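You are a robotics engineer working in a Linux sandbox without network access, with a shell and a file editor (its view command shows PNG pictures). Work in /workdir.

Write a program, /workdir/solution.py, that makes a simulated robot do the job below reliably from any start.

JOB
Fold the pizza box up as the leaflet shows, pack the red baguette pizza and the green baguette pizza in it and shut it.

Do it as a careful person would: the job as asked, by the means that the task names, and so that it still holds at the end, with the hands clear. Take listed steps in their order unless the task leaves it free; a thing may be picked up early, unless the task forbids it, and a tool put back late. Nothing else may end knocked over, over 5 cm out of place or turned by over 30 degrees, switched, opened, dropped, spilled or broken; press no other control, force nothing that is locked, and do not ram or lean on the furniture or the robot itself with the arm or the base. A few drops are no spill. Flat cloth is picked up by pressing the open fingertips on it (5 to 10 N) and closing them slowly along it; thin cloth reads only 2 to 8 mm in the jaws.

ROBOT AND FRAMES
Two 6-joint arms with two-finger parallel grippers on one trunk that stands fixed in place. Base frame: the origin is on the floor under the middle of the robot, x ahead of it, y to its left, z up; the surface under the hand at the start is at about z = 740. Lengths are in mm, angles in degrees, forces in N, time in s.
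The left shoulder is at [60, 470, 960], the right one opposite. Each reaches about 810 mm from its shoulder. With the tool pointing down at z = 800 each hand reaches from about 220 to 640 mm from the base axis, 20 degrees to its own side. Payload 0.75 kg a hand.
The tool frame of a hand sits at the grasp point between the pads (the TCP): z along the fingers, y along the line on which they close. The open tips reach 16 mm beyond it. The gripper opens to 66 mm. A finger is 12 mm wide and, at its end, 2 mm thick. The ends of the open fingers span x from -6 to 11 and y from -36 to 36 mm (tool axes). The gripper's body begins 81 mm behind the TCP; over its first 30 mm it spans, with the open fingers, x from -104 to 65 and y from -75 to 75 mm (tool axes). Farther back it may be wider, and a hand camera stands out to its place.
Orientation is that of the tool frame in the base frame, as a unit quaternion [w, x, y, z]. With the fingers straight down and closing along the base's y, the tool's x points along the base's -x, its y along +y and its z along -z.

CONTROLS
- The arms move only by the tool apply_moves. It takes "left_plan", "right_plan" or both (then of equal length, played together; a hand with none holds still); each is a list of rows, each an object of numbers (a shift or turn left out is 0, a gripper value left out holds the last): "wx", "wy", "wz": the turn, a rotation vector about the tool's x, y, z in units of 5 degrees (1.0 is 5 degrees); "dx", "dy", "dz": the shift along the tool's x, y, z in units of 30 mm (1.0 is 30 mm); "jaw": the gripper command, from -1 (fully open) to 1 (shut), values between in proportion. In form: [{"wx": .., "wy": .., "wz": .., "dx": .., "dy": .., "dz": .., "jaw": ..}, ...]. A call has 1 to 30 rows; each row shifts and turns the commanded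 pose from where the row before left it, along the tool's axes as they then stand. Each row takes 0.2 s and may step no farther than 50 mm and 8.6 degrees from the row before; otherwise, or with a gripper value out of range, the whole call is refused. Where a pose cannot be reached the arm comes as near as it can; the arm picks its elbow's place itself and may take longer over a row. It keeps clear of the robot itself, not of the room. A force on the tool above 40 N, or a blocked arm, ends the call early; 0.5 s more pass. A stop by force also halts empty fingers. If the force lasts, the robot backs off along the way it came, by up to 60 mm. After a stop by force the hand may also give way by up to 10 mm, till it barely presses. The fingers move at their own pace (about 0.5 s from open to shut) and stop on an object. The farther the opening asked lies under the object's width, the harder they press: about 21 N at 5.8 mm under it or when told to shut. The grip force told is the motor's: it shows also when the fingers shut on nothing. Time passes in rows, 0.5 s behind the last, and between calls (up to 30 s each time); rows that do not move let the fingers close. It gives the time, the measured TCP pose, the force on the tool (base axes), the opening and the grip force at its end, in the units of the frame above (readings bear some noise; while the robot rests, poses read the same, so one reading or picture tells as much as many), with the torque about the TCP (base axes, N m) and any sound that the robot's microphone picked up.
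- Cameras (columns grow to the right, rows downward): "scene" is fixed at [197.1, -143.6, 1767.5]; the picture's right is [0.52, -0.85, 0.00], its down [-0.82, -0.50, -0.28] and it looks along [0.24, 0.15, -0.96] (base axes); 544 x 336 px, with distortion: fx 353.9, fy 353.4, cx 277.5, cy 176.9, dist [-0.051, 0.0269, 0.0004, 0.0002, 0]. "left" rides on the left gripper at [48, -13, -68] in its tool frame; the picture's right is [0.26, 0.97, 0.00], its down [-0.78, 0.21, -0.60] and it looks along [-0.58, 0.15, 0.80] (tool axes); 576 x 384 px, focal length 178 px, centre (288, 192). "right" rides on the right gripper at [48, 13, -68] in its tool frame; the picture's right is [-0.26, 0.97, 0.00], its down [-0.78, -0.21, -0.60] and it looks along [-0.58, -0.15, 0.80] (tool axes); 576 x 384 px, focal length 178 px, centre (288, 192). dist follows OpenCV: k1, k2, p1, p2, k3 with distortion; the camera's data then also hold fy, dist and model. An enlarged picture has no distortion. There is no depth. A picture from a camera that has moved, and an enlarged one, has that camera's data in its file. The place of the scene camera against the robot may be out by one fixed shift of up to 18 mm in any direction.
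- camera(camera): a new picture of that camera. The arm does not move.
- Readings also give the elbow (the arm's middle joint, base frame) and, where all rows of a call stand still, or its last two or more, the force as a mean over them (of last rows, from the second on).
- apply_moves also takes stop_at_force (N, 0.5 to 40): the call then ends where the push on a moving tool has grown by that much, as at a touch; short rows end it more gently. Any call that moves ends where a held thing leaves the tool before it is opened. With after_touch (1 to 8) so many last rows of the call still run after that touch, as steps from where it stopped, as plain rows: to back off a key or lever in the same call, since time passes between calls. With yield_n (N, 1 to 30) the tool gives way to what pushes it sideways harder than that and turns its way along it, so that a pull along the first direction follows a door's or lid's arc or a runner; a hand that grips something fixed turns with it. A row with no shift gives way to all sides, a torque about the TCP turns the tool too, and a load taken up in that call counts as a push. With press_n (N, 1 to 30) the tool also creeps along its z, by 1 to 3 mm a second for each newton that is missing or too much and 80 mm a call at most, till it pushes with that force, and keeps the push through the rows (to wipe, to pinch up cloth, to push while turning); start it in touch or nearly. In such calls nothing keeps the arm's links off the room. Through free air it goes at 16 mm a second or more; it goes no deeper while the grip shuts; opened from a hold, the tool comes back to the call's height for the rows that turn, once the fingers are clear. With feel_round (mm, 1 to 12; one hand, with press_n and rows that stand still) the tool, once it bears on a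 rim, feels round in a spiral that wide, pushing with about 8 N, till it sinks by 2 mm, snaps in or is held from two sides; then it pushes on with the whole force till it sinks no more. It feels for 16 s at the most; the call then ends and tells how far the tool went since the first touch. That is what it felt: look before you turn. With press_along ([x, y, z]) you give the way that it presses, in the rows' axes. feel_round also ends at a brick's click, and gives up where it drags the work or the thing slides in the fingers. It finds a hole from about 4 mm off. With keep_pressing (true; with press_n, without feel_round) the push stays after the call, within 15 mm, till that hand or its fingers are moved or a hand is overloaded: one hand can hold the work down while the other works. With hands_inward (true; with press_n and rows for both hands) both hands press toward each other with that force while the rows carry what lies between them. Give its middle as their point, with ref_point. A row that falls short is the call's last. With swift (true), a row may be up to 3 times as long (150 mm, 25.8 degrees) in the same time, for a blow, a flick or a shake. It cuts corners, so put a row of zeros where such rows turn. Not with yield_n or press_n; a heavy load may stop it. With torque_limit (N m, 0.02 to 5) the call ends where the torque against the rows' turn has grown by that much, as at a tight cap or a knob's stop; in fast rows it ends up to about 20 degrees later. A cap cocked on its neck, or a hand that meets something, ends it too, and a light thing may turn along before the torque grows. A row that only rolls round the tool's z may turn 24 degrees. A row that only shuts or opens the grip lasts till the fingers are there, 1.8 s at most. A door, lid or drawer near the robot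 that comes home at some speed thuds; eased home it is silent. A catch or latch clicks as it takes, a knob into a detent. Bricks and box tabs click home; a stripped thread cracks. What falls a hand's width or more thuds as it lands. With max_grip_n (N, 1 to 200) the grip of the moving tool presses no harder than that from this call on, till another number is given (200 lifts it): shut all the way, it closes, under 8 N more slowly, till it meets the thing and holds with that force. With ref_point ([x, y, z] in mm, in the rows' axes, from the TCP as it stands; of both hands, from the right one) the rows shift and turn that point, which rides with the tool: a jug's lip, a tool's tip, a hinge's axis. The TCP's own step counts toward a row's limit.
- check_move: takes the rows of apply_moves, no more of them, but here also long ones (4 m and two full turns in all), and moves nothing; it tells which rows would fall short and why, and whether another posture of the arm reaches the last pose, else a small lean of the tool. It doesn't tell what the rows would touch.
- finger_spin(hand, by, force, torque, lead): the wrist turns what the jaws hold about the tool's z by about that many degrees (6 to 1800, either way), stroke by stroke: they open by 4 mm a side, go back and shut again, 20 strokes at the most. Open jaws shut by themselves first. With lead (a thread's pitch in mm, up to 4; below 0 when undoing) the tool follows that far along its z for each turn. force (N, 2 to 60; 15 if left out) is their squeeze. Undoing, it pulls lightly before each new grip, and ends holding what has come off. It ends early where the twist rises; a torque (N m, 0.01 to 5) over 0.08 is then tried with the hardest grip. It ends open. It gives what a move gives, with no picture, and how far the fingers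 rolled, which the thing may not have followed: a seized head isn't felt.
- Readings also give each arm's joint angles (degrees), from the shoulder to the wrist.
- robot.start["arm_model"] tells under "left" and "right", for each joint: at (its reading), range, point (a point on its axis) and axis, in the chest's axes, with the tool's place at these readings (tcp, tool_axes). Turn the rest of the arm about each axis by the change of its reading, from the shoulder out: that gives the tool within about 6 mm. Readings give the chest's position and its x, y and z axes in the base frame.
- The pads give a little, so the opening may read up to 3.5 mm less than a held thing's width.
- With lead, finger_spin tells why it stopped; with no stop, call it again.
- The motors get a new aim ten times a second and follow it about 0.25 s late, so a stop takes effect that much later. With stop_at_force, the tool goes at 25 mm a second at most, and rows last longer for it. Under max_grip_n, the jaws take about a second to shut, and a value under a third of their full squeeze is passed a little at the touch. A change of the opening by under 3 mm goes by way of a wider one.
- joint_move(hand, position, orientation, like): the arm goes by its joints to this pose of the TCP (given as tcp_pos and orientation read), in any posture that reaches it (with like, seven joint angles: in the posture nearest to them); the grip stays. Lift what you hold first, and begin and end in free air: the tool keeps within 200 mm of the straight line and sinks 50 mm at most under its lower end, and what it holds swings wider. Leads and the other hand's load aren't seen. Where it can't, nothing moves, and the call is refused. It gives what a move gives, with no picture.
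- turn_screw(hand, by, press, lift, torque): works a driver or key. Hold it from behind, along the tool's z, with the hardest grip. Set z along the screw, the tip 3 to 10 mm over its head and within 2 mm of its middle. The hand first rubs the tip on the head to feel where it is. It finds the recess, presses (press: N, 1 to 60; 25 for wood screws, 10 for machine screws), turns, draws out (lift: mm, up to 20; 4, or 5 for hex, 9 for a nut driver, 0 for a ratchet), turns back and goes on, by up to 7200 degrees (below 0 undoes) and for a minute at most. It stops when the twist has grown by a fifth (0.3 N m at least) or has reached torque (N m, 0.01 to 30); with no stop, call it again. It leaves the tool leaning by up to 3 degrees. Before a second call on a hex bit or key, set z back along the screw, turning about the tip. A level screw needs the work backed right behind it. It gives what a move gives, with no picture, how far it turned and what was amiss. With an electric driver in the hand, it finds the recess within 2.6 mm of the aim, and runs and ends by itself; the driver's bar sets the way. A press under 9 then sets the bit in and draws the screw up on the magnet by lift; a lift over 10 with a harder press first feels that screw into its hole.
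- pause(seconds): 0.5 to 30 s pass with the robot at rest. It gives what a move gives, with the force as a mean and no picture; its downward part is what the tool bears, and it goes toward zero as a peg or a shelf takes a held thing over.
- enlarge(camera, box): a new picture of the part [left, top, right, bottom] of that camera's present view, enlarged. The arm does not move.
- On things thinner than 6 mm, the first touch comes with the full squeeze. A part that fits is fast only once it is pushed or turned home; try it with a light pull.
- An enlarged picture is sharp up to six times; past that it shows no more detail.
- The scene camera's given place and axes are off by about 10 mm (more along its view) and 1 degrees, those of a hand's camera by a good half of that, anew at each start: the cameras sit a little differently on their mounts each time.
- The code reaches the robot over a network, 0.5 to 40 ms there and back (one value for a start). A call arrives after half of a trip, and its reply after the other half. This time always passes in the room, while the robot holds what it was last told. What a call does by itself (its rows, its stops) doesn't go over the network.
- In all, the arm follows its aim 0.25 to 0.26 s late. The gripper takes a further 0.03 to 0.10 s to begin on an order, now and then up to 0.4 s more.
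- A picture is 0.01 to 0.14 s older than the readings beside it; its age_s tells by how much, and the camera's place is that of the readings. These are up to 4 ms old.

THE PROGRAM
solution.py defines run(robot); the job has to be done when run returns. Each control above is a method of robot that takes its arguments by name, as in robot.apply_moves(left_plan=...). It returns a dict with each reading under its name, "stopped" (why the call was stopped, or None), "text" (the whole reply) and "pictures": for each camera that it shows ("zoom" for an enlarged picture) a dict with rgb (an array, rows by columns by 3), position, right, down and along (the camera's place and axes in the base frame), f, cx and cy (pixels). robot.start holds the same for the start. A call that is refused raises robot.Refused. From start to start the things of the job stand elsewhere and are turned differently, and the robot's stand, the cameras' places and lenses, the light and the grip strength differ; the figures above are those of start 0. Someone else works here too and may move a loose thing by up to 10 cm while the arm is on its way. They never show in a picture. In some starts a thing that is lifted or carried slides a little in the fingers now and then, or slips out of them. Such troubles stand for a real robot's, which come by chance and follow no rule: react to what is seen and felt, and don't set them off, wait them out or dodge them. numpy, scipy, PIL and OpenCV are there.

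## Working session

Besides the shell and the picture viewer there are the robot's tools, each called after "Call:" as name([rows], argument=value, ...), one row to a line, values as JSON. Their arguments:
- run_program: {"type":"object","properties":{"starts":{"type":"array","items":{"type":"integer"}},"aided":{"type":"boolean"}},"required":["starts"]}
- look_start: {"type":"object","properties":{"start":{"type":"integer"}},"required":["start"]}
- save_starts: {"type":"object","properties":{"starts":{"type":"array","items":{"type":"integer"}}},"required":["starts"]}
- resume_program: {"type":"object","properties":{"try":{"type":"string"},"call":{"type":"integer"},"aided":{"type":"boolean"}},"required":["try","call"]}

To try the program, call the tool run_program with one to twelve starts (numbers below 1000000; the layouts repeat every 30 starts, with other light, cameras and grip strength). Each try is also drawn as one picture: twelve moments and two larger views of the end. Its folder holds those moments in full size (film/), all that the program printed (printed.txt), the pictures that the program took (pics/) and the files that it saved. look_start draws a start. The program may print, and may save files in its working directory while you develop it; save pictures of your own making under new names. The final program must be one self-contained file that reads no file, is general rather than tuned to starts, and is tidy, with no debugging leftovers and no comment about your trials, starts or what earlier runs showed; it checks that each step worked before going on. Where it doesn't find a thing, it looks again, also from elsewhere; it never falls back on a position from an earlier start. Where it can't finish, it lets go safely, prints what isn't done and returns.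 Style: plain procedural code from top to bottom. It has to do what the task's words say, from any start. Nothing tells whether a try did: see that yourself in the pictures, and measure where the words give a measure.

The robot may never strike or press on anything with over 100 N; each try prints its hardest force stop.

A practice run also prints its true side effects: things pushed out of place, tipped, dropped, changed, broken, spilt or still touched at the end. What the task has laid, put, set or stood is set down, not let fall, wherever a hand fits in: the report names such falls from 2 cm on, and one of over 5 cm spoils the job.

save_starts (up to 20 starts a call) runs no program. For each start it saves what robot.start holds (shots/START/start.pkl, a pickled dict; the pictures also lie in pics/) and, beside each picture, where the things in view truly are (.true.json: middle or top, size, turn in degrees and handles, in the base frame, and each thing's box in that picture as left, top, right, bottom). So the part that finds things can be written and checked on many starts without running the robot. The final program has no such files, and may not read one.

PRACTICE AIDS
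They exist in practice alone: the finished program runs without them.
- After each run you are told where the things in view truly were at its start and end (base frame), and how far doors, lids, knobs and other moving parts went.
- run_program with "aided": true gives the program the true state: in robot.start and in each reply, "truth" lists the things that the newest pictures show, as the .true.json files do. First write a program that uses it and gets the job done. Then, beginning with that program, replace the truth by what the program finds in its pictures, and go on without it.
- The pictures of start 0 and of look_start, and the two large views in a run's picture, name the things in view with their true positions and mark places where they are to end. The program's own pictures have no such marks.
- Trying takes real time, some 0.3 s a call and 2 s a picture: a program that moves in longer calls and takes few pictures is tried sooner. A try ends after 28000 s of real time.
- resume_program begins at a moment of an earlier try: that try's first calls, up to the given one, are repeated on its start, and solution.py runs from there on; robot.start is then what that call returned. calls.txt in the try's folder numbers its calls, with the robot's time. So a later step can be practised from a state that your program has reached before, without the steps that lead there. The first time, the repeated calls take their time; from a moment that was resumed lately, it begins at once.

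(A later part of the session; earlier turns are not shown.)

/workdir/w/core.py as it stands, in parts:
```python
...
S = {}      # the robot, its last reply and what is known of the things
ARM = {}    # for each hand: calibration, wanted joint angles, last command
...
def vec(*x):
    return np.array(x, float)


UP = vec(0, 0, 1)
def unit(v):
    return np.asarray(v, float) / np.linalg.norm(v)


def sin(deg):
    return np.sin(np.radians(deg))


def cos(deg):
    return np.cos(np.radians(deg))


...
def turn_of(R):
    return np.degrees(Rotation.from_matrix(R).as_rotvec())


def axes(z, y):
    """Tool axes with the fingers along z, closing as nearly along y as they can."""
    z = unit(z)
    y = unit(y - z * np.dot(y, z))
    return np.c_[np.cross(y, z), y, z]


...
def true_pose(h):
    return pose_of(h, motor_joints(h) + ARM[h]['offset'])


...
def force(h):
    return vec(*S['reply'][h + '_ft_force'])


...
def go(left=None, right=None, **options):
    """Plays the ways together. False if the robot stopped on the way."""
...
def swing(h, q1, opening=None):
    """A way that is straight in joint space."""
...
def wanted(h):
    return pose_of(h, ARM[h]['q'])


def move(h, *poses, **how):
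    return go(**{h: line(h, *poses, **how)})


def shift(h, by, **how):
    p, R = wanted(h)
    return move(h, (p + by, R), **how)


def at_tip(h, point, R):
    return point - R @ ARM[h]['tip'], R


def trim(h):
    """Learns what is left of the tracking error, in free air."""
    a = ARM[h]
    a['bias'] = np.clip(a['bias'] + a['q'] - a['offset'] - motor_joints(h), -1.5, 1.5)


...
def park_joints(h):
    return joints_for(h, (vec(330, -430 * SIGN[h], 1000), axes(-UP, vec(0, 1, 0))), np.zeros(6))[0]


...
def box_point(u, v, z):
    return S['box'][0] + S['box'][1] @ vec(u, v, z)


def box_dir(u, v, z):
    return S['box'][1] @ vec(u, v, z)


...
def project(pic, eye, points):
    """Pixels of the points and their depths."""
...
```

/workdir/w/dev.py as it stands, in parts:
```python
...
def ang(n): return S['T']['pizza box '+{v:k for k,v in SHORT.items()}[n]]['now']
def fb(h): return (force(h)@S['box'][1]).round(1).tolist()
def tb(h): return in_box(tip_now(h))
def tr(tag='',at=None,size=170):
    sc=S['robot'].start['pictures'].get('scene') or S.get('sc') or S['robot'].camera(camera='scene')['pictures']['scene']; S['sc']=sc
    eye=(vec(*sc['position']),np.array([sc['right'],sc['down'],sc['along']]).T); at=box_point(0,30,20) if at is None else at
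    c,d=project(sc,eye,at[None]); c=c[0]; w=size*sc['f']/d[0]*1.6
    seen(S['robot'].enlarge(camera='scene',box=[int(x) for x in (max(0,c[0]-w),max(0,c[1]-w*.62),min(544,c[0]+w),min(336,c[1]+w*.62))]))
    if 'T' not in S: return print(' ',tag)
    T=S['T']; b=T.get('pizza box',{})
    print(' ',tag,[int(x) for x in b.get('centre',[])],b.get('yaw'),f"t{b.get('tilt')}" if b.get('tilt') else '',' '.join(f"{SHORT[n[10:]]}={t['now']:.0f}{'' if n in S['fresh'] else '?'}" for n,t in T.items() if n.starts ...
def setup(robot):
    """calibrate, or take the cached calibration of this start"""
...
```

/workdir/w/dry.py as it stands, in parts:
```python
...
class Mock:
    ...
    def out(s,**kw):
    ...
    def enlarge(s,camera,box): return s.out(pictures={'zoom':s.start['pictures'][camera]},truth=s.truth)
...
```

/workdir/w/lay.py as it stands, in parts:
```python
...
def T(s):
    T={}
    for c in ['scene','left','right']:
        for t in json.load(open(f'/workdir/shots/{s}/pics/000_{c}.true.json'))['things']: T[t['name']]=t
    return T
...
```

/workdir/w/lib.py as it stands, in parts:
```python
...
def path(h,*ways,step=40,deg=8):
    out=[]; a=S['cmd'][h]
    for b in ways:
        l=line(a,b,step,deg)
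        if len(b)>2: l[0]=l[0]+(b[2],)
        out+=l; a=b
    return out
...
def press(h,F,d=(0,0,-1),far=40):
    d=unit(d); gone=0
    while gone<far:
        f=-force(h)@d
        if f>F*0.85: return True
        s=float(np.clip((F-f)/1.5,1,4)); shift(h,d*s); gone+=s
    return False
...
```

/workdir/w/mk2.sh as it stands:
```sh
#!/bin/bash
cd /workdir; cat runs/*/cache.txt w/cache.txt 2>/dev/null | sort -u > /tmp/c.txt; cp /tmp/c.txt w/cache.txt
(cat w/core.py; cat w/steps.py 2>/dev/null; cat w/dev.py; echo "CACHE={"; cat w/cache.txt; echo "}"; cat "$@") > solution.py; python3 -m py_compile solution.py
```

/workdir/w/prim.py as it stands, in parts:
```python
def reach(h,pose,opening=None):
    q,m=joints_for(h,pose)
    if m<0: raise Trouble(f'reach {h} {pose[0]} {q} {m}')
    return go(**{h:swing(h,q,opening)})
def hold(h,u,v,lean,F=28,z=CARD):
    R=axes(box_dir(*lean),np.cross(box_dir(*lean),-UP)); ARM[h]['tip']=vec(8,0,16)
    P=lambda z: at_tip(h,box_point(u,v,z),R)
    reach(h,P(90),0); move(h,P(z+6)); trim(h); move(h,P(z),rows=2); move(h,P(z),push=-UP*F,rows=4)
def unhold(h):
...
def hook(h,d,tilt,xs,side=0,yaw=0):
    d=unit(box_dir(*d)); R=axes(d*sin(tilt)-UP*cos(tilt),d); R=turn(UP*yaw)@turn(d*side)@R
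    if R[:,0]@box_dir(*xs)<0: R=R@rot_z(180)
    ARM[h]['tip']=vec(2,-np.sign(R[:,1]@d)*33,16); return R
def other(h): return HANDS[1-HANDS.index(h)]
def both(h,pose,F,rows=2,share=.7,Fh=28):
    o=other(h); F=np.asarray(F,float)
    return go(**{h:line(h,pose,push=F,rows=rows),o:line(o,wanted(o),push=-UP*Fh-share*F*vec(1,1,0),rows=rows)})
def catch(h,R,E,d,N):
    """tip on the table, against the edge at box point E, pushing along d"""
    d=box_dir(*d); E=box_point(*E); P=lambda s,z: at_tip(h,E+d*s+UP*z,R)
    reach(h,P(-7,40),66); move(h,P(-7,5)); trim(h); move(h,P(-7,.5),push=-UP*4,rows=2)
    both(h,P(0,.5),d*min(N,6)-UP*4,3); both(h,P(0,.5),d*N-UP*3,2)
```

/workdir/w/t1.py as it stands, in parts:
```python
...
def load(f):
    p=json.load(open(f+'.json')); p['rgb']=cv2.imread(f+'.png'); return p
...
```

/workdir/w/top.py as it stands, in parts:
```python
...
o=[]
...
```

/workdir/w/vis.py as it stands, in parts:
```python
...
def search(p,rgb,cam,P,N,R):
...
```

```bash
cd /workdir; cat > w/lg.py <<'E'
import pickle,sys,numpy as np
np.set_printoptions(precision=1,suppress=True,linewidth=200)
L=pickle.load(open(sys.argv[1]+'/log.pkl','rb')); a,b=int(sys.argv[2]),int(sys.argv[3])
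for i,(arm,r,box) in list(enumerate(L))[a:b]:
    R=box[1] if box else np.eye(3)
    print(i,r['time_s'],*[f"{h[0]} want{-arm[h][1]@R} got{np.array(r[h+'_ft_force'])@R} o{r[h+'_opening']}" for h in (sys.argv[4:] or('left','right'))],r['stopped'] or '')
E
python3 w/lg.py runs/027_start22 3 30; python3 w/lg.py runs/026_start22 22 40 left
```

```text
3 11.4 l want[0. 0. 0.] got[-3.   2.4  3.4] o0.3 r want[0. 0. 0.] got[ 1.3 -0.   0.4] o66.0 
4 12.9 l want[ 0.  0. 28.] got[-4.7  7.5 37.9] o0.3 r want[0. 0. 0.] got[ 1.3 -0.  -0.6] o66.0 
5 17.1 l want[ 0.  0. 28.] got[-5.4  8.4 35.6] o0.3 r want[0. 0. 0.] got[-0.9 -1.4  0.4] o66.0 
6 18.0 l want[ 0.  0. 28.] got[-5.2  9.2 36.7] o0.3 r want[0. 0. 0.] got[ 0.3 -0.   0.1] o66.0 
7 18.9 l want[ 0.  0. 28.] got[-4.   8.  35.6] o0.3 r want[0. 0. 4.] got[-0.2 -1.6  8.3] o66.0 
8 20.0 l want[ 0.   4.2 28. ] got[-4.3 11.9 34.9] o0.3 r want[-0. -6.  4.] got[-1.6 -8.7  4.6] o66.0 
9 21.1 l want[-0.  7. 28.] got[0.  0.1 0. ] o0.3 r want[  0. -10.   3.] got[0.9 0.2 0. ] o66.0 stopped in row 2 (left hand): the force on the tool passed its limit at 43 N (the readings are from after the stop); the commanded pose is now the measured one
10 22.1 l want[ 0.   7.1 28. ] got[-2.5  9.3 23.3] o0.3 r want[  0.  -10.2  -0.4] got[-0.  -0.8 -1.1] o66.0 
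11 23.0 l want[ 0.   7.2 28. ] got[-2.4 10.2 23.2] o0.3 r want[ -0.  -10.3   0.3] got[-0.9 -3.3  1.1] o66.0 
12 23.9 l want[-0.   7.4 28. ] got[-2.7  9.7 22.1] o0.3 r want[  0.  -10.5   1. ] got[-1.3 -3.1  0.5] o66.0 
13 25.1 l want[ 0.  0. 28.] got[-1.   4.8 27.2] o0.3 r want[0. 0. 0.] got[-0.6 -2.1 -0.4] o66.0 
14 25.8 l want[ 0.  0. 28.] got[-2.2  4.1 25.9] o0.3 r want[0. 0. 0.] got[ 1.3  2.  -0.4] o66.0 
15 26.8 l want[ 0.  0. 28.] got[-3.2  3.4 25. ] o0.3 r want[0. 0. 0.] got[ 1.9  3.5 -0.2] o0.1 
16 27.5 l want[ 0.  0. 28.] got[-2.   4.6 25.4] o0.3 r want[0. 0. 0.] got[-0.4 -0.2 -0.4] o0.1 
17 29.0 l want[ 0.  0. 28.] got[-2.4  4.7 25.1] o0.3 r want[0. 0. 0.] got[-1.1 -2.5  1.1] o65.6 
18 30.0 l want[ 0.  0. 28.] got[-2.2  5.1 24.8] o0.3 r want[0. 0. 0.] got[-0.2  0.2  0.6] o65.6 
19 30.9 l want[ 0.  0. 28.] got[-0.5  1.8 22.7] o0.3 r want[0. 0. 4.] got[-1.6 -3.2 13. ] o65.6 
20 32.0 l want[ 0.   4.2 28. ] got[-4.2 10.7 27.3] o0.3 r want[-0. -6.  4.] got[-2.2 -9.8  5.8] o65.9 
21 32.9 l want[ 0.   6.3 28. ] got[-3.5 14.  26. ] o0.3 r want[ 0. -9.  3.] got[ -2.7 -14.    5.2] o65.9 
22 33.8 l want[-0.   6.4 28. ] got[-3.3 12.2 26.5] o0.3 r want[ 0.  -9.1 -0. ] got[ -3.2 -12.9   1.7] o65.9 
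23 34.8 l want[ 0.   6.4 28. ] got[-2.5 10.8 25.2] o0.3 r want[-0.  -9.2  1. ] got[ -4.1 -12.5   2. ] o65.9 
24 35.7 l want[ 0.   6.4 28. ] got[-2.  10.3 25.1] o0.3 r want[-0.  -9.1  2. ] got[ -3.1 -11.6   2.4] o65.9 
25 36.6 l want[ 0.   6.3 28. ] got[-2.5 11.2 24.4] o0.3 r want[-0.  -9.   3.1] got[-2.4 -3.5 -0.1] o65.5 
26 37.5 l want[ 0.  0. 28.] got[-1.2  2.9 26.2] o0.3 r want[0. 0. 0.] got[-3.1 -3.1 -0.3] o65.5 
27 38.4 l want[ 0.  0. 28.] got[-1.8  5.2 25.4] o0.3 r want[0. 0. 0.] got[ 1.5  3.8 -0.7] o65.5 
28 39.4 l want[ 0.  0. 28.] got[-2.2  3.8 24.8] o0.3 r want[0. 0. 0.] got[ 1.8  2.9 -0.9] o65.5 
22 96.4 l want[0. 0. 0.] got[ 0.9 -0.2  0. ] o66.1 
23 102.6 l want[0. 0. 0.] got[-0.9  0.7  0.4] o0.0 
24 103.7 l want[0. 0. 0.] got[-1.3  0.9  1.3] o0.0 
25 104.6 l want[0. 0. 0.] got[-1.5  2.9  4.6] o0.0 
26 105.9 l want[ 0.  0. 28.] got[-2.8  2.2 28.6] o0.0 
27 109.9 l want[ 0.  0. 28.] got[-2.8  3.4 32.1] o0.0 
28 110.8 l want[ 0.  0. 28.] got[-2.7  4.7 32.2] o0.0 
29 111.7 l want[ 0.  0. 28.] got[-2.7  3.5 29.9] o0.0 
30 112.8 l want[ 0.   2.1 28. ] got[-0.6  3.9 32. ] o0.0 
31 113.7 l want[ 0.   2.1 28. ] got[-1.7  4.9 30.3] o0.0 
32 114.6 l want[ 0.   2.1 28. ] got[-2.8  5.3 31.7] o0.0 
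33 115.5 l want[ 0.   2.1 28. ] got[-2.1  5.2 30.8] o0.0 
34 116.5 l want[-0.  2. 28.] got[-2.   5.6 30.7] o0.0 
35 117.4 l want[-0.  2. 28.] got[-2.5  6.4 31.3] o0.0 
36 118.3 l want[ 0.  0. 28.] got[-3.8  5.3 31.7] o0.0 
37 119.1 l want[ 0.  0. 28.] got[-2.8  5.6 32.5] o0.0 
38 119.8 l want[ 0.  0. 28.] got[-4.1  4.7 33.8] o0.0 
39 120.7 l want[ 0.  0. 28.] got[-3.8  4.8 33.1] o0.0 
```

```bash
cd /workdir; python3 - <<'E'
s=open('w/prim.py').read()
s=s.replace("move(h,P(z),push=-UP*F,rows=4)","move(h,P(z),push=-UP*F*.6,rows=3); press(h,-UP*F)")
s=s.replace("def hold(h,u,v,lean,F=28","def press(h,F,n=2):\n    for _ in range(n):\n        e=F+force(h)\n        if np.linalg.norm(e)<2: break\n        move(h,wanted(h),push=ARM[h]['push']+.7*e,rows=1)\n    ARM[h]['extra']=ARM[h]['push']-F\ndef hold(h,u,v,lean,F=26")
s=s.replace("push=-UP*Fh-share","push=ARM[o].get('extra',0)-UP*Fh-share").replace("share=.7,Fh=28","share=.5,Fh=26")
open('w/prim.py','w').write(s)
E
w/mk2.sh w/prim.py w/e13.py; python3 w/dry.py 22
```

```text
22 | calls | 44 | t | 37.5 | ok
```

Call:
run_program(starts=[22], aided=true)

```text
start 22: the program ran to its end; ended at 89 s after 72 calls; force stops 0; side effects: pizza box is still touched; picture: runs/028_start22/film.png
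truly, at the start (base frame, mm): pizza box middle [382.0, 96.0, 741.0], turned 2.0 degrees; red baguette pizza middle [612.0, -184.0, 761.0], turned -52.0 degrees; pizza box inside top [382.0, 98.0, 743.0], turned 2.0 degrees; green baguette pizza middle [573.0, -129.0, 761.0], turned -57.0 degrees; pizza box left back ear middle [260.0, 215.0, 741.0], turned to 0.0 degrees (shut 90.0, open 0.0); pizza box left side middle [264.0, 92.0, 741.0], turned to -0.0 degrees (shut 90.0, open 0.0); pizza box back wall middle [378.0, 219.0, 741.0], turned to -0.0 degrees (shut 90.0, open 0.0); pizza box left lid wing middle [267.0, 337.0, 741.0], turned to 0.0 degrees (shut 90.0, open 0.0); pizza box lid middle [375.0, 337.0, 741.0], turned to 0.0 degrees (shut 90.0, open 0.0); pizza box right back ear middle [496.0, 222.0, 741.0], turned to 0.0 degrees (shut 90.0, open 0.0); pizza box right side middle [500.0, 99.0, 741.0], turned to 0.0 degrees (shut 90.0, open 0.0); pizza box left front ear middle [267.0, -30.0, 741.0], turned to -0.0 degrees (shut 90.0, open 0.0); pizza box front wall middle [385.0, -27.0, 741.0], turned to -0.0 degrees (shut 90.0, open 0.0); pizza box wall top middle [386.0, -57.0, 741.0], turned to -0.0 degrees (shut 90.0, open 0.0); pizza box right lid wing middle [483.0, 344.0, 741.0], turned to 0.0 degrees (shut 90.0, open 0.0); pizza box inner wall middle [387.0, -87.0, 741.0], turned to -0.0 degrees (shut 90.0, open 0.0)
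truly, at the end (base frame, mm): pizza box middle [383.0, 95.0, 741.0], turned 2.0 degrees; red baguette pizza middle [612.0, -184.0, 761.0], turned -52.0 degrees; pizza box inside top [383.0, 97.0, 743.0], turned 2.0 degrees; green baguette pizza middle [573.0, -129.0, 761.0], turned -57.0 degrees; pizza box left side middle [265.0, 92.0, 741.0], turned to 0.1 degrees (shut 90.0, open 0.0); pizza box front wall middle [386.0, -28.0, 742.0], turned to 1.0 degrees (shut 90.0, open 0.0); pizza box left front ear middle [268.0, -15.0, 768.0], turned to 62.4 degrees (shut 90.0, open 0.0); pizza box wall top middle [387.0, -58.0, 742.0], turned to -0.8 degrees (shut 90.0, open 0.0); pizza box inner wall middle [388.0, -88.0, 742.0], turned to -0.8 degrees (shut 90.0, open 0.0); pizza box right side middle [501.0, 98.0, 741.0], turned to 0.0 degrees (shut 90.0, open 0.0); pizza box back wall middle [379.0, 218.0, 741.0], turned to 0.0 degrees (shut 90.0, open 0.0); pizza box left back ear middle [261.0, 214.0, 742.0], turned to 0.0 degrees (shut 90.0, open 0.0); pizza box right front ear middle [504.0, -24.0, 742.0], turned to 0.0 degrees (shut 90.0, open 0.0); pizza box right back ear middle [497.0, 221.0, 742.0], turned to 0.0 degrees (shut 90.0, open 0.0); serving board middle [593.0, -157.0, 746.0], turned -55.0 degrees; pizza box lid middle [376.0, 336.0, 742.0], turned to -0.0 degrees (shut 90.0, open 0.0)
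truly, parts that move: pizza box left back ear turns from 90 (shut) to 0 (open) degrees: 0 at the start, 0 to 0 on the way, 0 at the end; pizza box left side turns from 90 (shut) to 0 (open) degrees: -0 at the start, -0 to 0.1 on the way, 0.1 at the end; pizza box back wall turns from 90 (shut) to 0 (open) degrees: -0 at the start, -0 to -0 on the way, 0 at the end; pizza box left lid wing turns from 90 (shut) to 0 (open) degrees: 0 at the start, 0 to 0 on the way, 0 at the end; pizza box lid turns from 90 (shut) to 0 (open) degrees: 0 at the start, 0 to 0 on the way, -0 at the end; pizza box right back ear turns from 90 (shut) to 0 (open) degrees: 0 at the start, 0 to 0 on the way, 0 at the end; pizza box right side turns from 90 (shut) to 0 (open) degrees: 0 at the start, 0 to 0 on the way, 0 at the end; pizza box left front ear turns from 90 (shut) to 0 (open) degrees: -0 at the start, -0 to 125 on the way, 62.4 at the end
-116 10 [-117.  -153.5   -0.4] [0.3, -11.8, 0.9]
  8 [-116.7 -152.5   10.6] [-3.5, -14.1, 1.4]   [382, 95, 741] 2.0  LF=10
  16 [-116.9 -149.8   20.3] [-2.7, -15.8, 4.0]   [382, 95, 741] 2.0  LF=20
  24 [-116.9 -144.8   30.6] [-3.6, -15.5, 6.1]   [383, 95, 741] 2.0  LF=31
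  32 [-117.2 -138.9   38.7] [-1.9, -11.9, 7.6]   [383, 95, 741] 2.0  LF=41
  40 [-117.4 -132.2   45.5] [-2.4, -11.3, 8.9]   [383, 95, 741] 2.0  LF=50
  50 [-115.9 -126.7   51.7] [-6.0, -20.9, 9.1]   [383, 95, 741] 2.0  LF=23
  free [383, 95, 741] 2.0  LF=23
70 [0.8, 0.8, -1.1]    pushed [383, 95, 741] 2.0  LF=75
    rest [383, 95, 741] 2.0  LF=37
90 [-0.7, -2.2, 0.5]    pushed [383, 95, 741] 2.0  LF=91
    rest [383, 95, 741] 2.0  LF=44
110 [-0.9, -3.2, -0.2]    pushed [383, 95, 741] 2.0  LF=109
    rest [383, 95, 741] 2.0  LF=58
130 [-0.9, -2.4, 1.5]    pushed [383, 95, 741] 2.0  LF=125
    rest [383, 95, 741] 2.0  LF=75
  4 [   0.  -206.3   13.3] [  -1.2 -206.8   12.7] [-3.9, -13.6, 1.6]   [383, 95, 741] 2.0  LF=62 F=3 T=4 I=3
  8 [   0.  -203.9   25.8] [  -1.2 -203.1   27.4] [-4.3, -12.5, 2.7]   [383, 95, 741] 2.0  LF=62 F=6 T=10 I=9
  12 [   0.  -199.9   37.8] [  -1.3 -197.6   39.5] [-3.0, -10.5, 2.3]   [383, 95, 741] 2.0  LF=62 F=9 T=14 I=13
  16 [   0.  -194.3   49.2] [ -14.6 -174.8   50.7] [-2.3, -3.6, 0.4]   [383, 95, 741] 2.0  LF=62 F=1 T=-1 I=-1
  20 [   0.  -187.3   59.6] [ -14.6 -171.    58.1] [-1.8, -3.3, -0.2]   [383, 95, 741] 2.0  LF=62 F=1 T=-1 I=-1
  free [383, 95, 741] 2.0  LF=62 F=1 T=-1 I=-1
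  later [383, 95, 741] 2.0  LF=62 F=1 T=-1 I=-1
```

```bash
cd /workdir
cat w/lay.py w/top.py; python3 - <<'E'
import sys; sys.path.insert(0,'w')
from lay import T
names=set()
for s in range(30):
    t=T(s); names|=set(t)
    b=t['pizza box']; o=t['serving board']; l=[v for k,v in t.items() if 'leaf' in k]
    print(s,b['centre'][:2],b['yaw'],'board',o['centre'][:2],o['yaw'],'leaf',[(x['centre'][:2],x.get('yaw')) for x in l],'nap',t.get('red napkin',{}).get('centre'))
print([n for n in names if 'pizza box' not in n])
E
```

```text
import json,numpy as np,cv2
def T(s):
    T={}
    for c in ['scene','left','right']:
        for t in json.load(open(f'/workdir/shots/{s}/pics/000_{c}.true.json'))['things']: T[t['name']]=t
    return T
if __name__=='__main__':
    names=set()
    for s in range(30):
        t=T(s); b=t['pizza box']; names|={n for n in t if 'pizza' not in n}
        g=lambda n: (t[n]['centre'][0],t[n]['centre'][1],t[n].get('yaw')) if n in t else None
        print(s,g('pizza box'),'board',g('serving board'),'nap',g('red napkin') and g('red napkin')[:2],'cloth',g('yellow dish cloth') and g('yellow dish cloth')[:2])
    print(names)
import pickle,numpy as np,cv2,sys
sys.path.insert(0,'w'); from lib import project
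o=[]
for s in map(int,sys.argv[1:]):
    p=pickle.load(open(f'shots/{s}/start.pkl','rb'))['pictures']['scene']
    X,Y=np.meshgrid(np.arange(900,100,-4.),np.arange(900,-600,-4.),indexing='ij')
    uv=project(p,np.c_[X.ravel(),Y.ravel(),np.full(X.size,740.)]).reshape(*X.shape,2).astype(np.float32)
    im=cv2.remap(np.ascontiguousarray(p['rgb'][...,::-1]),uv[...,0],uv[...,1],cv2.INTER_LINEAR)
    for x in (200,300,400,600): cv2.line(im,(0,(900-x)//4),(6,(900-x)//4),(0,255,255)); cv2.line(im,(368,(900-x)//4),(374,(900-x)//4),(0,255,255))
    cv2.line(im,(225,190),(225,200),(0,255,255)); cv2.putText(im,str(s),(8,14),0,.5,(0,255,255)); o.append(im)
while len(o)%4: o.append(o[0]*0)
cv2.imwrite('w/t.png',np.vstack([np.hstack(o[i:i+4]) for i in range(0,len(o),4)]))
0 [417.0, 54.0] 12.0 board [445.0, -256.0] 98.0 leaf [] nap [386.0, -502.0, 757.0]
1 [397.0, 144.0] -18.0 board [486.0, -186.0] 88.0 leaf [] nap None
2 [354.0, 122.0] -10.0 board [564.0, -144.0] -84.0 leaf [] nap [336.0, -402.0, 757.0]
3 [385.0, 139.0] 23.0 board [451.0, -164.0] 89.0 leaf [] nap None
4 [350.0, 154.0] 17.0 board [514.0, -169.0] 112.0 leaf [] nap None
5 [336.0, -21.0] -2.0 board [349.0, -329.0] 102.0 leaf [] nap [336.0, -552.0, 757.0]
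6 [484.0, 218.0] -5.0 board [374.0, -109.0] 2.0 leaf [] nap [386.0, -352.0, 757.0]
7 [454.0, 203.0] 0.0 board [359.0, -115.0] 60.0 leaf [] nap [336.0, -352.0, 757.0]
8 [409.0, 123.0] -4.0 board [451.0, -223.0] -2.0 leaf [] nap [386.0, -452.0, 757.0]
9 [494.0, 224.0] 12.0 board [399.0, -121.0] 85.0 leaf [] nap [386.0, -352.0, 757.0]
10 [375.0, 142.0] 12.0 board [426.0, -154.0] -91.0 leaf [] nap None
11 [393.0, 154.0] -21.0 board [480.0, -168.0] 75.0 leaf [] nap [336.0, -402.0, 757.0]
12 [377.0, 116.0] -8.0 board [387.0, -205.0] 81.0 leaf [] nap [386.0, -452.0, 757.0]Traceback (most recent call last):
  File "<stdin>", line 6, in <module>
KeyError: 'serving board'
```

```bash
cd /workdir; python3 w/top.py 0 1 2 5 6 7 9 11 13 20 22 27
```

```text
(no output)
```

View /workdir/w/t.png

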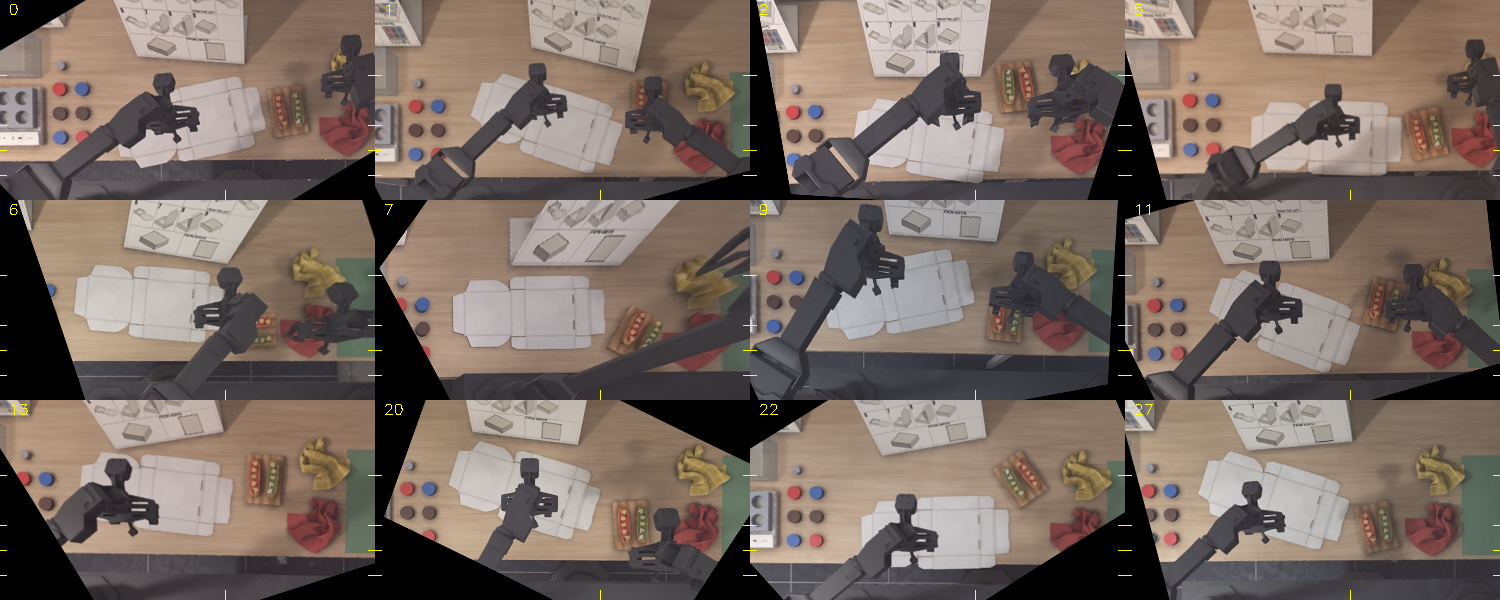

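```bash
cd /workdir; python3 - <<'E'
import sys; sys.path.insert(0,'w')
from lay import T
for s in range(13,30):
    t=T(s); b=t['pizza box']; o=t.get('serving board',{'centre':[0,0],'yaw':0})
    print(s,b['centre'][:2],b['yaw'],'board',o['centre'][:2],o['yaw'],'nap',t.get('red napkin',{}).get('centre'))
E
ls runs/024_start12/pics runs/025_start12/pics | grep png | tr '\n' ' '; cat w/e11.py
```

```text
13 [483.0, 198.0] -6.0 board [0, 0] 0 nap [386.0, -352.0, 757.0]
14 [380.0, 130.0] 35.0 board [358.0, -188.0] 96.0 nap [336.0, -402.0, 757.0]
15 [362.0, 83.0] 6.0 board [547.0, -184.0] 119.0 nap None
16 [396.0, 220.0] 18.0 board [492.0, -121.0] 7.0 nap [336.0, -352.0, 757.0]
17 [348.0, 57.0] -12.0 board [404.0, -251.0] 89.0 nap [336.0, -502.0, 757.0]
18 [335.0, 122.0] 5.0 board [354.0, -185.0] 80.0 nap None
19 [433.0, 90.0] 4.0 board [0, 0] 0 nap None
20 [514.0, 245.0] -17.0 board [396.0, -99.0] 93.0 nap None
21 [493.0, 181.0] -18.0 board [0, 0] 0 nap None
22 [382.0, 96.0] 2.0 board [0, 0] 0 nap None
23 [368.0, 83.0] 25.0 board [505.0, -257.0] 121.0 nap None
24 [373.0, 101.0] -18.0 board [0, 0] 0 nap None
25 [361.0, 79.0] -14.0 board [527.0, -304.0] 50.0 nap [336.0, -552.0, 757.0]
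26 [356.0, 86.0] 18.0 board [507.0, -220.0] -80.0 nap None
27 [476.0, 216.0] -18.0 board [0, 0] 0 nap None
28 [427.0, 247.0] -8.0 board [407.0, -128.0] 92.0 nap [386.0, -352.0, 757.0]
29 [426.0, 96.0] -13.0 board [543.0, -284.0] 72.0 nap [386.0, -502.0, 757.0]
000_left.png 000_right.png 000_scene.png 004_scene.png 005_left.png 009_left.png 011_left.png 014_left.png 016_left.png 019_left.png 021_left.png 024_left.png 026_left.png 029_left.png 031_right.png 035_right.png 037_right.png 040_right.png 042_right.png 045_right.png 047_right.png 050_right.png 052_right.png 055_right.png 057_zoom.png 000_left.png 000_right.png 000_scene.png 004_zoom.png def land(h,F=4,far=30,step=2):
    for i in range(int(far/step)):
        shift(h,-UP*step)
        if force(h)[2]>F: break
def main(robot):
    setup(robot); tr()
    h='left'; out=[]
    go(left=swing(h,joints_for(h,(box_point(-20,60,120),axes(-UP,box_dir(1,0,0))),np.zeros(6))[0]))
    for a,b in [(a,0) for a in (4,8,14,22,32,45,55)]+[(14,b) for b in (-40,-25,-12,-6,-3,3,6,12,25,40)]:
        R=S['box'][1]@rot_x(b)@rot_y(-a)@axes(-UP,vec(1,0,0)); ARM[h]['tip']=vec(1,-33,16)
        P=lambda z: at_tip(h,box_point(-20,60,z),R)
        go(left=swing(h,joints_for(h,P(30))[0])); move(h,P(10)); trim(h); land(h); z=tb(h)[2]; f=force(h)[2]
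        shift(h,-UP*3); p,Q=true_pose(h); n=Q.T@-UP; print(a,b,'z %.2f F %.0f; z %.2f F %.0f'%(z-2.8,f,tb(h)[2]-2.8,force(h)[2]),np.round(n,3).tolist())
        shift(h,UP*30)
```

```bash
cd /workdir; cat > w/e14.py <<'E'
import re
def main(robot):
    setup(robot); tr(); sc=S['sc']; eye=(vec(*sc['position']),np.array([sc['right'],sc['down'],sc['along']]).T)
    h='left'; ray=unit(box_point(0,60,0)-eye[0]); c=eye[0]+ray*(930-eye[0][2])/ray[2]; out=[]
    z=unit(np.cross(ray,vec(1,0.4,0))); z*=-np.sign(z[1])
    for name,R,op in (('side',axes(z,ray),66),('side2',axes(z,-ray),66),('front',axes(z,np.cross(z,ray)),66),('front',axes(z,np.cross(z,ray)),0),('back',axes(z,-np.cross(z,ray)),66)):
        try: reach(h,(c+z*90,R),op)
        except Trouble as e: print(e); continue
        move(h,wanted(h),rows=3); uv=project(sc,eye,c[None])[0][0]
        pic=robot.enlarge(camera='scene',box=[int(uv[0]-80),int(uv[1]-70),int(uv[0]+80),int(uv[1]+70)])['pictures']['zoom']; out.append((name,pic,true_pose(h)))
    pickle.dump(out,open('hand.pkl','wb'))
    go(left=swing(h,park_joints(h)))
    for y in (0,100,200,300,400,500,600):
        for z in (760,820,860):
            a=ARM[h]['sent']; R=axes(-UP,vec(0,1,0)); rows=[]
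            for b in [(vec(320,y,z),R)]+[(vec(x,y,z),R) for x in range(310,30,-10)]:
                d=a[1].T@(b[0]-a[0])/30; w=turn_of(a[1].T@b[1])/5; rows.append(dict(zip(('dx','dy','dz','wx','wy','wz'),map(float,np.r_[d,w])))); a=b
            t=robot.check_move(left_plan=rows)['text']; m=re.search(r'row (\d+)',t)
            print(y,z,330-10*int(m.group(1)) if m else None,t[:150] if y==200 and z==760 else ('body' if 'body' in t else t[-60:]))
E
w/mk2.sh w/prim.py w/e14.py; python3 w/dry.py 23 | head -1
```

```text
23 | calls | 23 | t | 40.9 | AttributeError: 'Mock' object has no attribute 'check_move'
```

Call:
run_program(starts=[23], aided=true)

```text
start 23: the program ran to its end; ended at 131 s after 87 calls; force stops 0; side effects: none; picture: runs/029_start23/film.png
truly, at the start (base frame, mm): pizza box middle [368.0, 83.0, 741.0], turned 25.0 degrees; red baguette pizza middle [487.0, -228.0, 761.0], turned 124.0 degrees; pizza box inside top [367.0, 84.0, 743.0], turned 25.0 degrees; green baguette pizza middle [522.0, -286.0, 761.0], turned 119.0 degrees; pizza box back wall middle [316.0, 194.0, 741.0], turned to -0.0 degrees (shut 90.0, open 0.0); pizza box left side middle [261.0, 32.0, 741.0], turned to 0.0 degrees (shut 90.0, open 0.0); pizza box left back ear middle [209.0, 143.0, 741.0], turned to 0.0 degrees (shut 90.0, open 0.0); serving board middle [505.0, -257.0, 746.0], turned 121.0 degrees; pizza box right side middle [475.0, 133.0, 741.0], turned to 0.0 degrees (shut 90.0, open 0.0); pizza box right back ear middle [423.0, 244.0, 741.0], turned to 0.0 degrees (shut 90.0, open 0.0); pizza box front wall middle [421.0, -29.0, 741.0], turned to -0.0 degrees (shut 90.0, open 0.0); pizza box lid middle [266.0, 301.0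, 741.0], turned to -0.0 degrees (shut 90.0, open 0.0); pizza box left front ear middle [314.0, -78.0, 741.0], turned to -0.0 degrees (shut 90.0, open 0.0); pizza box wall top middle [433.0, -56.0, 741.0], turned to -0.0 degrees (shut 90.0, open 0.0); pizza box inner wall middle [446.0, -83.0, 741.0], turned to -0.0 degrees (shut 90.0, open 0.0); pizza box left lid wing middle [166.0, 258.0, 741.0], turned to 0.0 degrees (shut 90.0, open 0.0)
truly, at the end (base frame, mm): pizza box middle [368.0, 83.0, 741.0], turned 25.0 degrees; red baguette pizza middle [487.0, -228.0, 761.0], turned 124.0 degrees; pizza box inside top [367.0, 84.0, 743.0], turned 25.0 degrees; green baguette pizza middle [522.0, -286.0, 761.0], turned 119.0 degrees; red napkin middle [336.0, -502.0, 757.0], its own corners [[353.0, -572.0, 741.0], [434.0, -477.0, 764.0], [373.0, -379.0, 741.0], [257.0, -512.0, 741.0]], 34% lying open; pizza box right lid wing middle [362.0, 350.0, 741.0], turned to 0.0 degrees (shut 90.0, open 0.0); pizza box lid flap middle [217.0, 404.0, 741.0], turned to 0.0 degrees (shut 90.0, open 0.0); brown pot lid middle [391.0, 552.0, 747.0], turned 90.0 degrees; pizza box lid middle [266.0, 301.0, 741.0], turned to -0.0 degrees (shut 90.0, open 0.0); blue pot lid middle [486.0, 552.0, 747.0], turned 90.0 degrees; brown pot lid middle [391.0, 640.0, 747.0], turned 90.0 degrees; pizza box right back ear middle [423.0, 244.0, 741.0], turned to 0.0 degrees (shut 90.0, open 0.0); pizza box left lid wing middle [166.0, 258.0, 741.0], turned to 0.0 degrees (shut 90.0, open 0.0); yellow dish cloth middle [564.0, -503.0, 754.0], its own corners [[664.0, -504.0, 751.0], [613.0, -465.0, 741.0], [461.0, -477.0, 741.0], [583.0, -617.0, 742.0]], 37% lying open; pizza box back wall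 middle [316.0, 194.0, 741.0], turned to -0.0 degrees (shut 90.0, open 0.0); serving board middle [505.0, -257.0, 746.0], turned 121.0 degrees
truly, parts that move: pizza box back wall turns from 90 (shut) to 0 (open) degrees: -0 at the start, -0 to -0 on the way, -0 at the end; pizza box left side turns from 90 (shut) to 0 (open) degrees: 0 at the start, 0 to 0 on the way, 0 at the end; pizza box left back ear turns from 90 (shut) to 0 (open) degrees: 0 at the start, 0 to 0 on the way, 0 at the end; pizza box right side turns from 90 (shut) to 0 (open) degrees: 0 at the start, 0 to 0 on the way, 0 at the end; pizza box right back ear turns from 90 (shut) to 0 (open) degrees: 0 at the start, 0 to 0 on the way, 0 at the end; pizza box front wall turns from 90 (shut) to 0 (open) degrees: -0 at the start, -0 to -0 on the way, -0 at the end; pizza box lid turns from 90 (shut) to 0 (open) degrees: -0 at the start, -0 to -0 on the way, -0 at the end; pizza box left front ear turns from 90 (shut) to 0 (open) degrees: -0 at the start, -0 to -0 on the way, -0 at the end
calibration [103, 143, 153, 96, 118, 86, 174, 147, 92, 96, 95, 128, 84, 81] [0.2 0.2 0.2 0.2 0.1 0.2 0.2 0.2 0.3 0.2 0.2 0.3 0.2 0.2] [368.  68.  27.] [369.4  79.8  24.9]
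   [368, 83, 741] 25.0  
0 760 230 body
0 820 180 body
0 860 None every row is in reach
100 760 230 body
100 820 180 body
100 860 None every row is in reach
200 760 230 left hand would fall short: row 10, 11, 12, 13, 14, 15, 16, 17, 18, 19, 20, 21, 22, 23, 24, 25, 26, 27, 28, 29 (row 10: the arm would meet the robot's
200 820 180 body
200 860 None every row is in reach
300 760 230 body
300 820 190 body
300 860 None every row is in reach
400 760 230 body
400 820 190 body
400 860 170 body
500 760 230 body
500 820 210 body
500 860 170 body
600 760 230 body
600 820 190 body
600 860 150 body
```

```bash
cd /workdir; cat > w/t6.py <<'E'
import pickle,sys,numpy as np,cv2
sys.path.insert(0,'w'); from core import *
o=[]
for name,pic,(p,R) in pickle.load(open('runs/029_start23/hand.pkl','rb')):
    eye=(vec(*pic['position']),np.array([pic['right'],pic['down'],pic['along']]).T)
    A,Z=np.meshgrid(np.arange(-130,130,.7),np.arange(-260,50,.7))
    e=R[:,0] if 'side' in name else R[:,1]
    uv=project(pic,eye,p+A.ravel()[:,None]*e+Z.ravel()[:,None]*R[:,2])[0].reshape(*A.shape,2).astype(np.float32)
    im=cv2.remap(np.ascontiguousarray(pic['rgb'][...,::-1]),uv[...,0],uv[...,1],cv2.INTER_LINEAR)
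    im=(255*(im/255.)**.6).astype(np.uint8)
    for a in range(-120,121,20):
        for z in range(-240,41,20): cv2.circle(im,(int((a+130)/.7),int((z+260)/.7)),1,(0,0,255) if a==0 or z==0 else (0,255,255),-1)
    cv2.putText(im,name,(3,12),0,.5,(0,0,255)); o.append(im)
print(len(o)); cv2.imwrite('w/t.png',np.hstack(o[:4]))
E
python3 w/t6.py
```

```text
5
```

View /workdir/w/t.png

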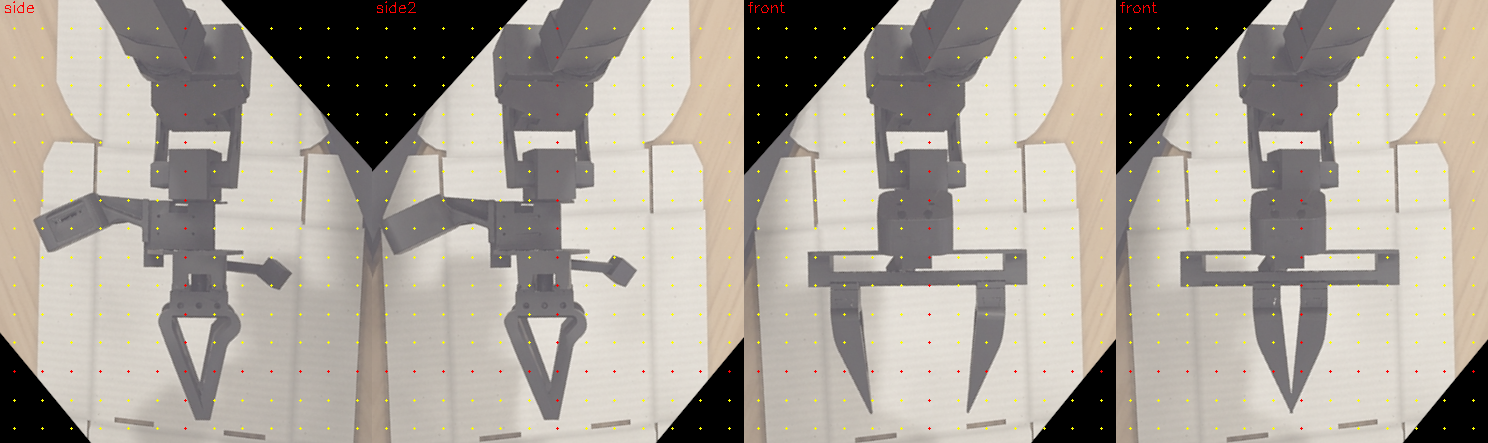

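```bash
cd /workdir
cat > w/e15.py <<'E'
def main(robot):
    setup(robot)
    v=-30
    hold('left',35,v,(-0.45,-0.55,-1)); print(fb('left'))
    h='right'; u0,L,N=-144.7,53.2,19
    R=hook(h,(1,0,0),14,(0,-1,0))
    catch(h,R,(u0,v,0),(1,0,0),N); print(N,tb(h),fb(h),fb('left'))
    for a in (5,10,15,20,25,30):
        Ft=min(a,15)*.25+.5
        both(h,at_tip(h,box_point(u0+L*(1-cos(a)),v,.5+L*sin(a)),R),box_dir(N*cos(a)+Ft*sin(a),0,Ft*cos(a)-N*sin(a))); print(' ',a,tb(h),fb(h),fb('left'),end=''); tr()
        if ang('L')<a-12: break
    both(h,wanted(h),[0,0,0]); shift(h,box_dir(-25,0,5)); tr('free')
    if ang('L')<4: return
    R=hook(h,(1,0,0),35,(0,-1,0))
    P=lambda a,r=45,d=1.4: at_tip(h,box_point(-91.5-r*cos(a)-d*sin(a),v,max(1.5,1.4+r*sin(a)-d*cos(a))),R)
    move(h,at_tip(h,box_point(-160,v,5),R)); trim(h); move(h,at_tip(h,box_point(-155,v,1.5),R)); move(h,at_tip(h,box_point(-138,v,1.5),R),rows=3); tr('under'); print(tb(h),fb(h))
    a0=10
    for a1 in (30,60,90,120,140,160,175):
        n=lambda a: box_dir(sin(a),0,cos(a))
        for a in np.arange(a0+15,a1+15,15).clip(0,a1): both(h,P(a,45,1.4+(3 if a<55 else 0)),n(a)*6,2)
        print(a1,tb(h),fb(h),'Ft %.1f'%(-force(h)@n(a1)),end=''); tr('  pushed'); a0=a1
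        if a1 in (90,140,175):
            a0=a1/2-12; move(h,*[P(a,45,4) for a in np.linspace(a1,a0,6)],push=[0,0,0]); tr('  rest')
E
w/mk2.sh w/prim.py w/e15.py; python3 w/dry.py 23 | head -1
```

```text
23 | calls | 23 | t | 25.1 | ok
```

Call:
run_program(starts=[23], aided=true)

```text
start 23: the program ran to its end; ended at 27 s after 23 calls; force stops 0; side effects: pizza box is still touched; picture: runs/030_start23/film.png
truly, at the start (base frame, mm): pizza box middle [368.0, 83.0, 741.0], turned 25.0 degrees; red baguette pizza middle [487.0, -228.0, 761.0], turned 124.0 degrees; pizza box inside top [367.0, 84.0, 743.0], turned 25.0 degrees; green baguette pizza middle [522.0, -286.0, 761.0], turned 119.0 degrees; pizza box back wall middle [316.0, 194.0, 741.0], turned to -0.0 degrees (shut 90.0, open 0.0); pizza box left side middle [261.0, 32.0, 741.0], turned to 0.0 degrees (shut 90.0, open 0.0); pizza box left back ear middle [209.0, 143.0, 741.0], turned to 0.0 degrees (shut 90.0, open 0.0); serving board middle [505.0, -257.0, 746.0], turned 121.0 degrees; pizza box right side middle [475.0, 133.0, 741.0], turned to 0.0 degrees (shut 90.0, open 0.0); pizza box right back ear middle [423.0, 244.0, 741.0], turned to 0.0 degrees (shut 90.0, open 0.0); pizza box front wall middle [421.0, -29.0, 741.0], turned to -0.0 degrees (shut 90.0, open 0.0); pizza box lid middle [266.0, 301.0, 741.0], turned to -0.0 degrees (shut 90.0, open 0.0); pizza box left front ear middle [314.0, -78.0, 741.0], turned to -0.0 degrees (shut 90.0, open 0.0); pizza box wall top middle [433.0, -56.0, 741.0], turned to -0.0 degrees (shut 90.0, open 0.0); pizza box inner wall middle [446.0, -83.0, 741.0], turned to -0.0 degrees (shut 90.0, open 0.0); pizza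 box left lid wing middle [166.0, 258.0, 741.0], turned to 0.0 degrees (shut 90.0, open 0.0)
truly, at the end (base frame, mm): pizza box middle [368.0, 81.0, 741.0], turned 25.0 degrees; red baguette pizza middle [487.0, -228.0, 761.0], turned 124.0 degrees; pizza box inside top [367.0, 83.0, 743.0], turned 25.0 degrees; green baguette pizza middle [522.0, -286.0, 761.0], turned 119.0 degrees; pizza box left side middle [261.0, 31.0, 741.0], turned to 0.0 degrees (shut 90.0, open 0.0); pizza box right side middle [475.0, 131.0, 741.0], turned to 0.0 degrees (shut 90.0, open 0.0); pizza box front wall middle [420.0, -31.0, 741.0], turned to 0.0 degrees (shut 90.0, open 0.0); pizza box left front ear middle [313.0, -80.0, 742.0], turned to 0.0 degrees (shut 90.0, open 0.0); pizza box right front ear middle [527.0, 20.0, 742.0], turned to 0.0 degrees (shut 90.0, open 0.0); pizza box wall top middle [433.0, -58.0, 742.0], turned to -0.0 degrees (shut 90.0, open 0.0); pizza box back wall middle [316.0, 193.0, 741.0], turned to 0.0 degrees (shut 90.0, open 0.0); pizza box left back ear middle [209.0, 142.0, 741.0], turned to 0.0 degrees (shut 90.0, open 0.0); pizza box inner wall middle [446.0, -84.0, 742.0], turned to -0.0 degrees (shut 90.0, open 0.0); pizza box right back ear middle [423.0, 242.0, 741.0], turned to 0.0 degrees (shut 90.0, open 0.0); pizza box lid middle [266.0, 299.0, 742.0], turned to -0.0 degrees (shut 90.0, open 0.0); pizza box left lid wing middle [166.0, 257.0, 742.0], turned to -0.0 degrees (shut 90.0, open 0.0)
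truly, parts that move: pizza box back wall turns from 90 (shut) to 0 (open) degrees: -0 at the start, -0 to -0 on the way, 0 at the end; pizza box left side turns from 90 (shut) to 0 (open) degrees: 0 at the start, 0 to 0 on the way, 0 at the end; pizza box left back ear turns from 90 (shut) to 0 (open) degrees: 0 at the start, 0 to 0 on the way, 0 at the end; pizza box right side turns from 90 (shut) to 0 (open) degrees: 0 at the start, 0 to 0 on the way, 0 at the end; pizza box right back ear turns from 90 (shut) to 0 (open) degrees: 0 at the start, 0 to 0 on the way, 0 at the end; pizza box front wall turns from 90 (shut) to 0 (open) degrees: -0 at the start, -0 to -0 on the way, 0 at the end; pizza box lid turns from 90 (shut) to 0 (open) degrees: -0 at the start, -0 to -0 on the way, -0 at the end; pizza box left front ear turns from 90 (shut) to 0 (open) degrees: -0 at the start, -0 to -0 on the way, 0 at the end
[2.5, -1.0, 26.1]
   TEXT right hand out of reach, approached as far as the arm can: row 2 (row 2: the arm would meet the robot's body; short by 13.0 mm and 0.0 degrees)
   TEXT right hand out of reach, approached as far as the arm can: row 1 (row 1: the arm would meet the robot's body; short by 16.0 mm and 1.0 degrees)
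19 [-97.1 -56.9  31.4] [-2.9, -2.3, 0.4] [10.9, 3.0, 27.5]
  5 [-92.3 -55.7  38.7] [1.1, 0.6, -1.2] [10.0, 2.8, 26.7]   [368, 81, 741] 25.0  
  10 [-94.1 -55.5  41.8] [-0.1, -0.2, -0.8] [11.5, 1.6, 28.7]   [368, 81, 741] 25.0  
  15 [-94.2 -56.   44.4] [-0.8, 0.0, -1.4] [10.9, 1.9, 26.1]   [368, 81, 741] 25.0  
  free [368, 81, 741] 25.0
```

```bash
cd /workdir; sed -i 's/    v=-30/    v=-80/' w/e15.py; w/mk2.sh w/prim.py w/e15.py; python3 w/dry.py 23 | head -1
```

```text
23 | calls | 23 | t | 24.7 | ok
```

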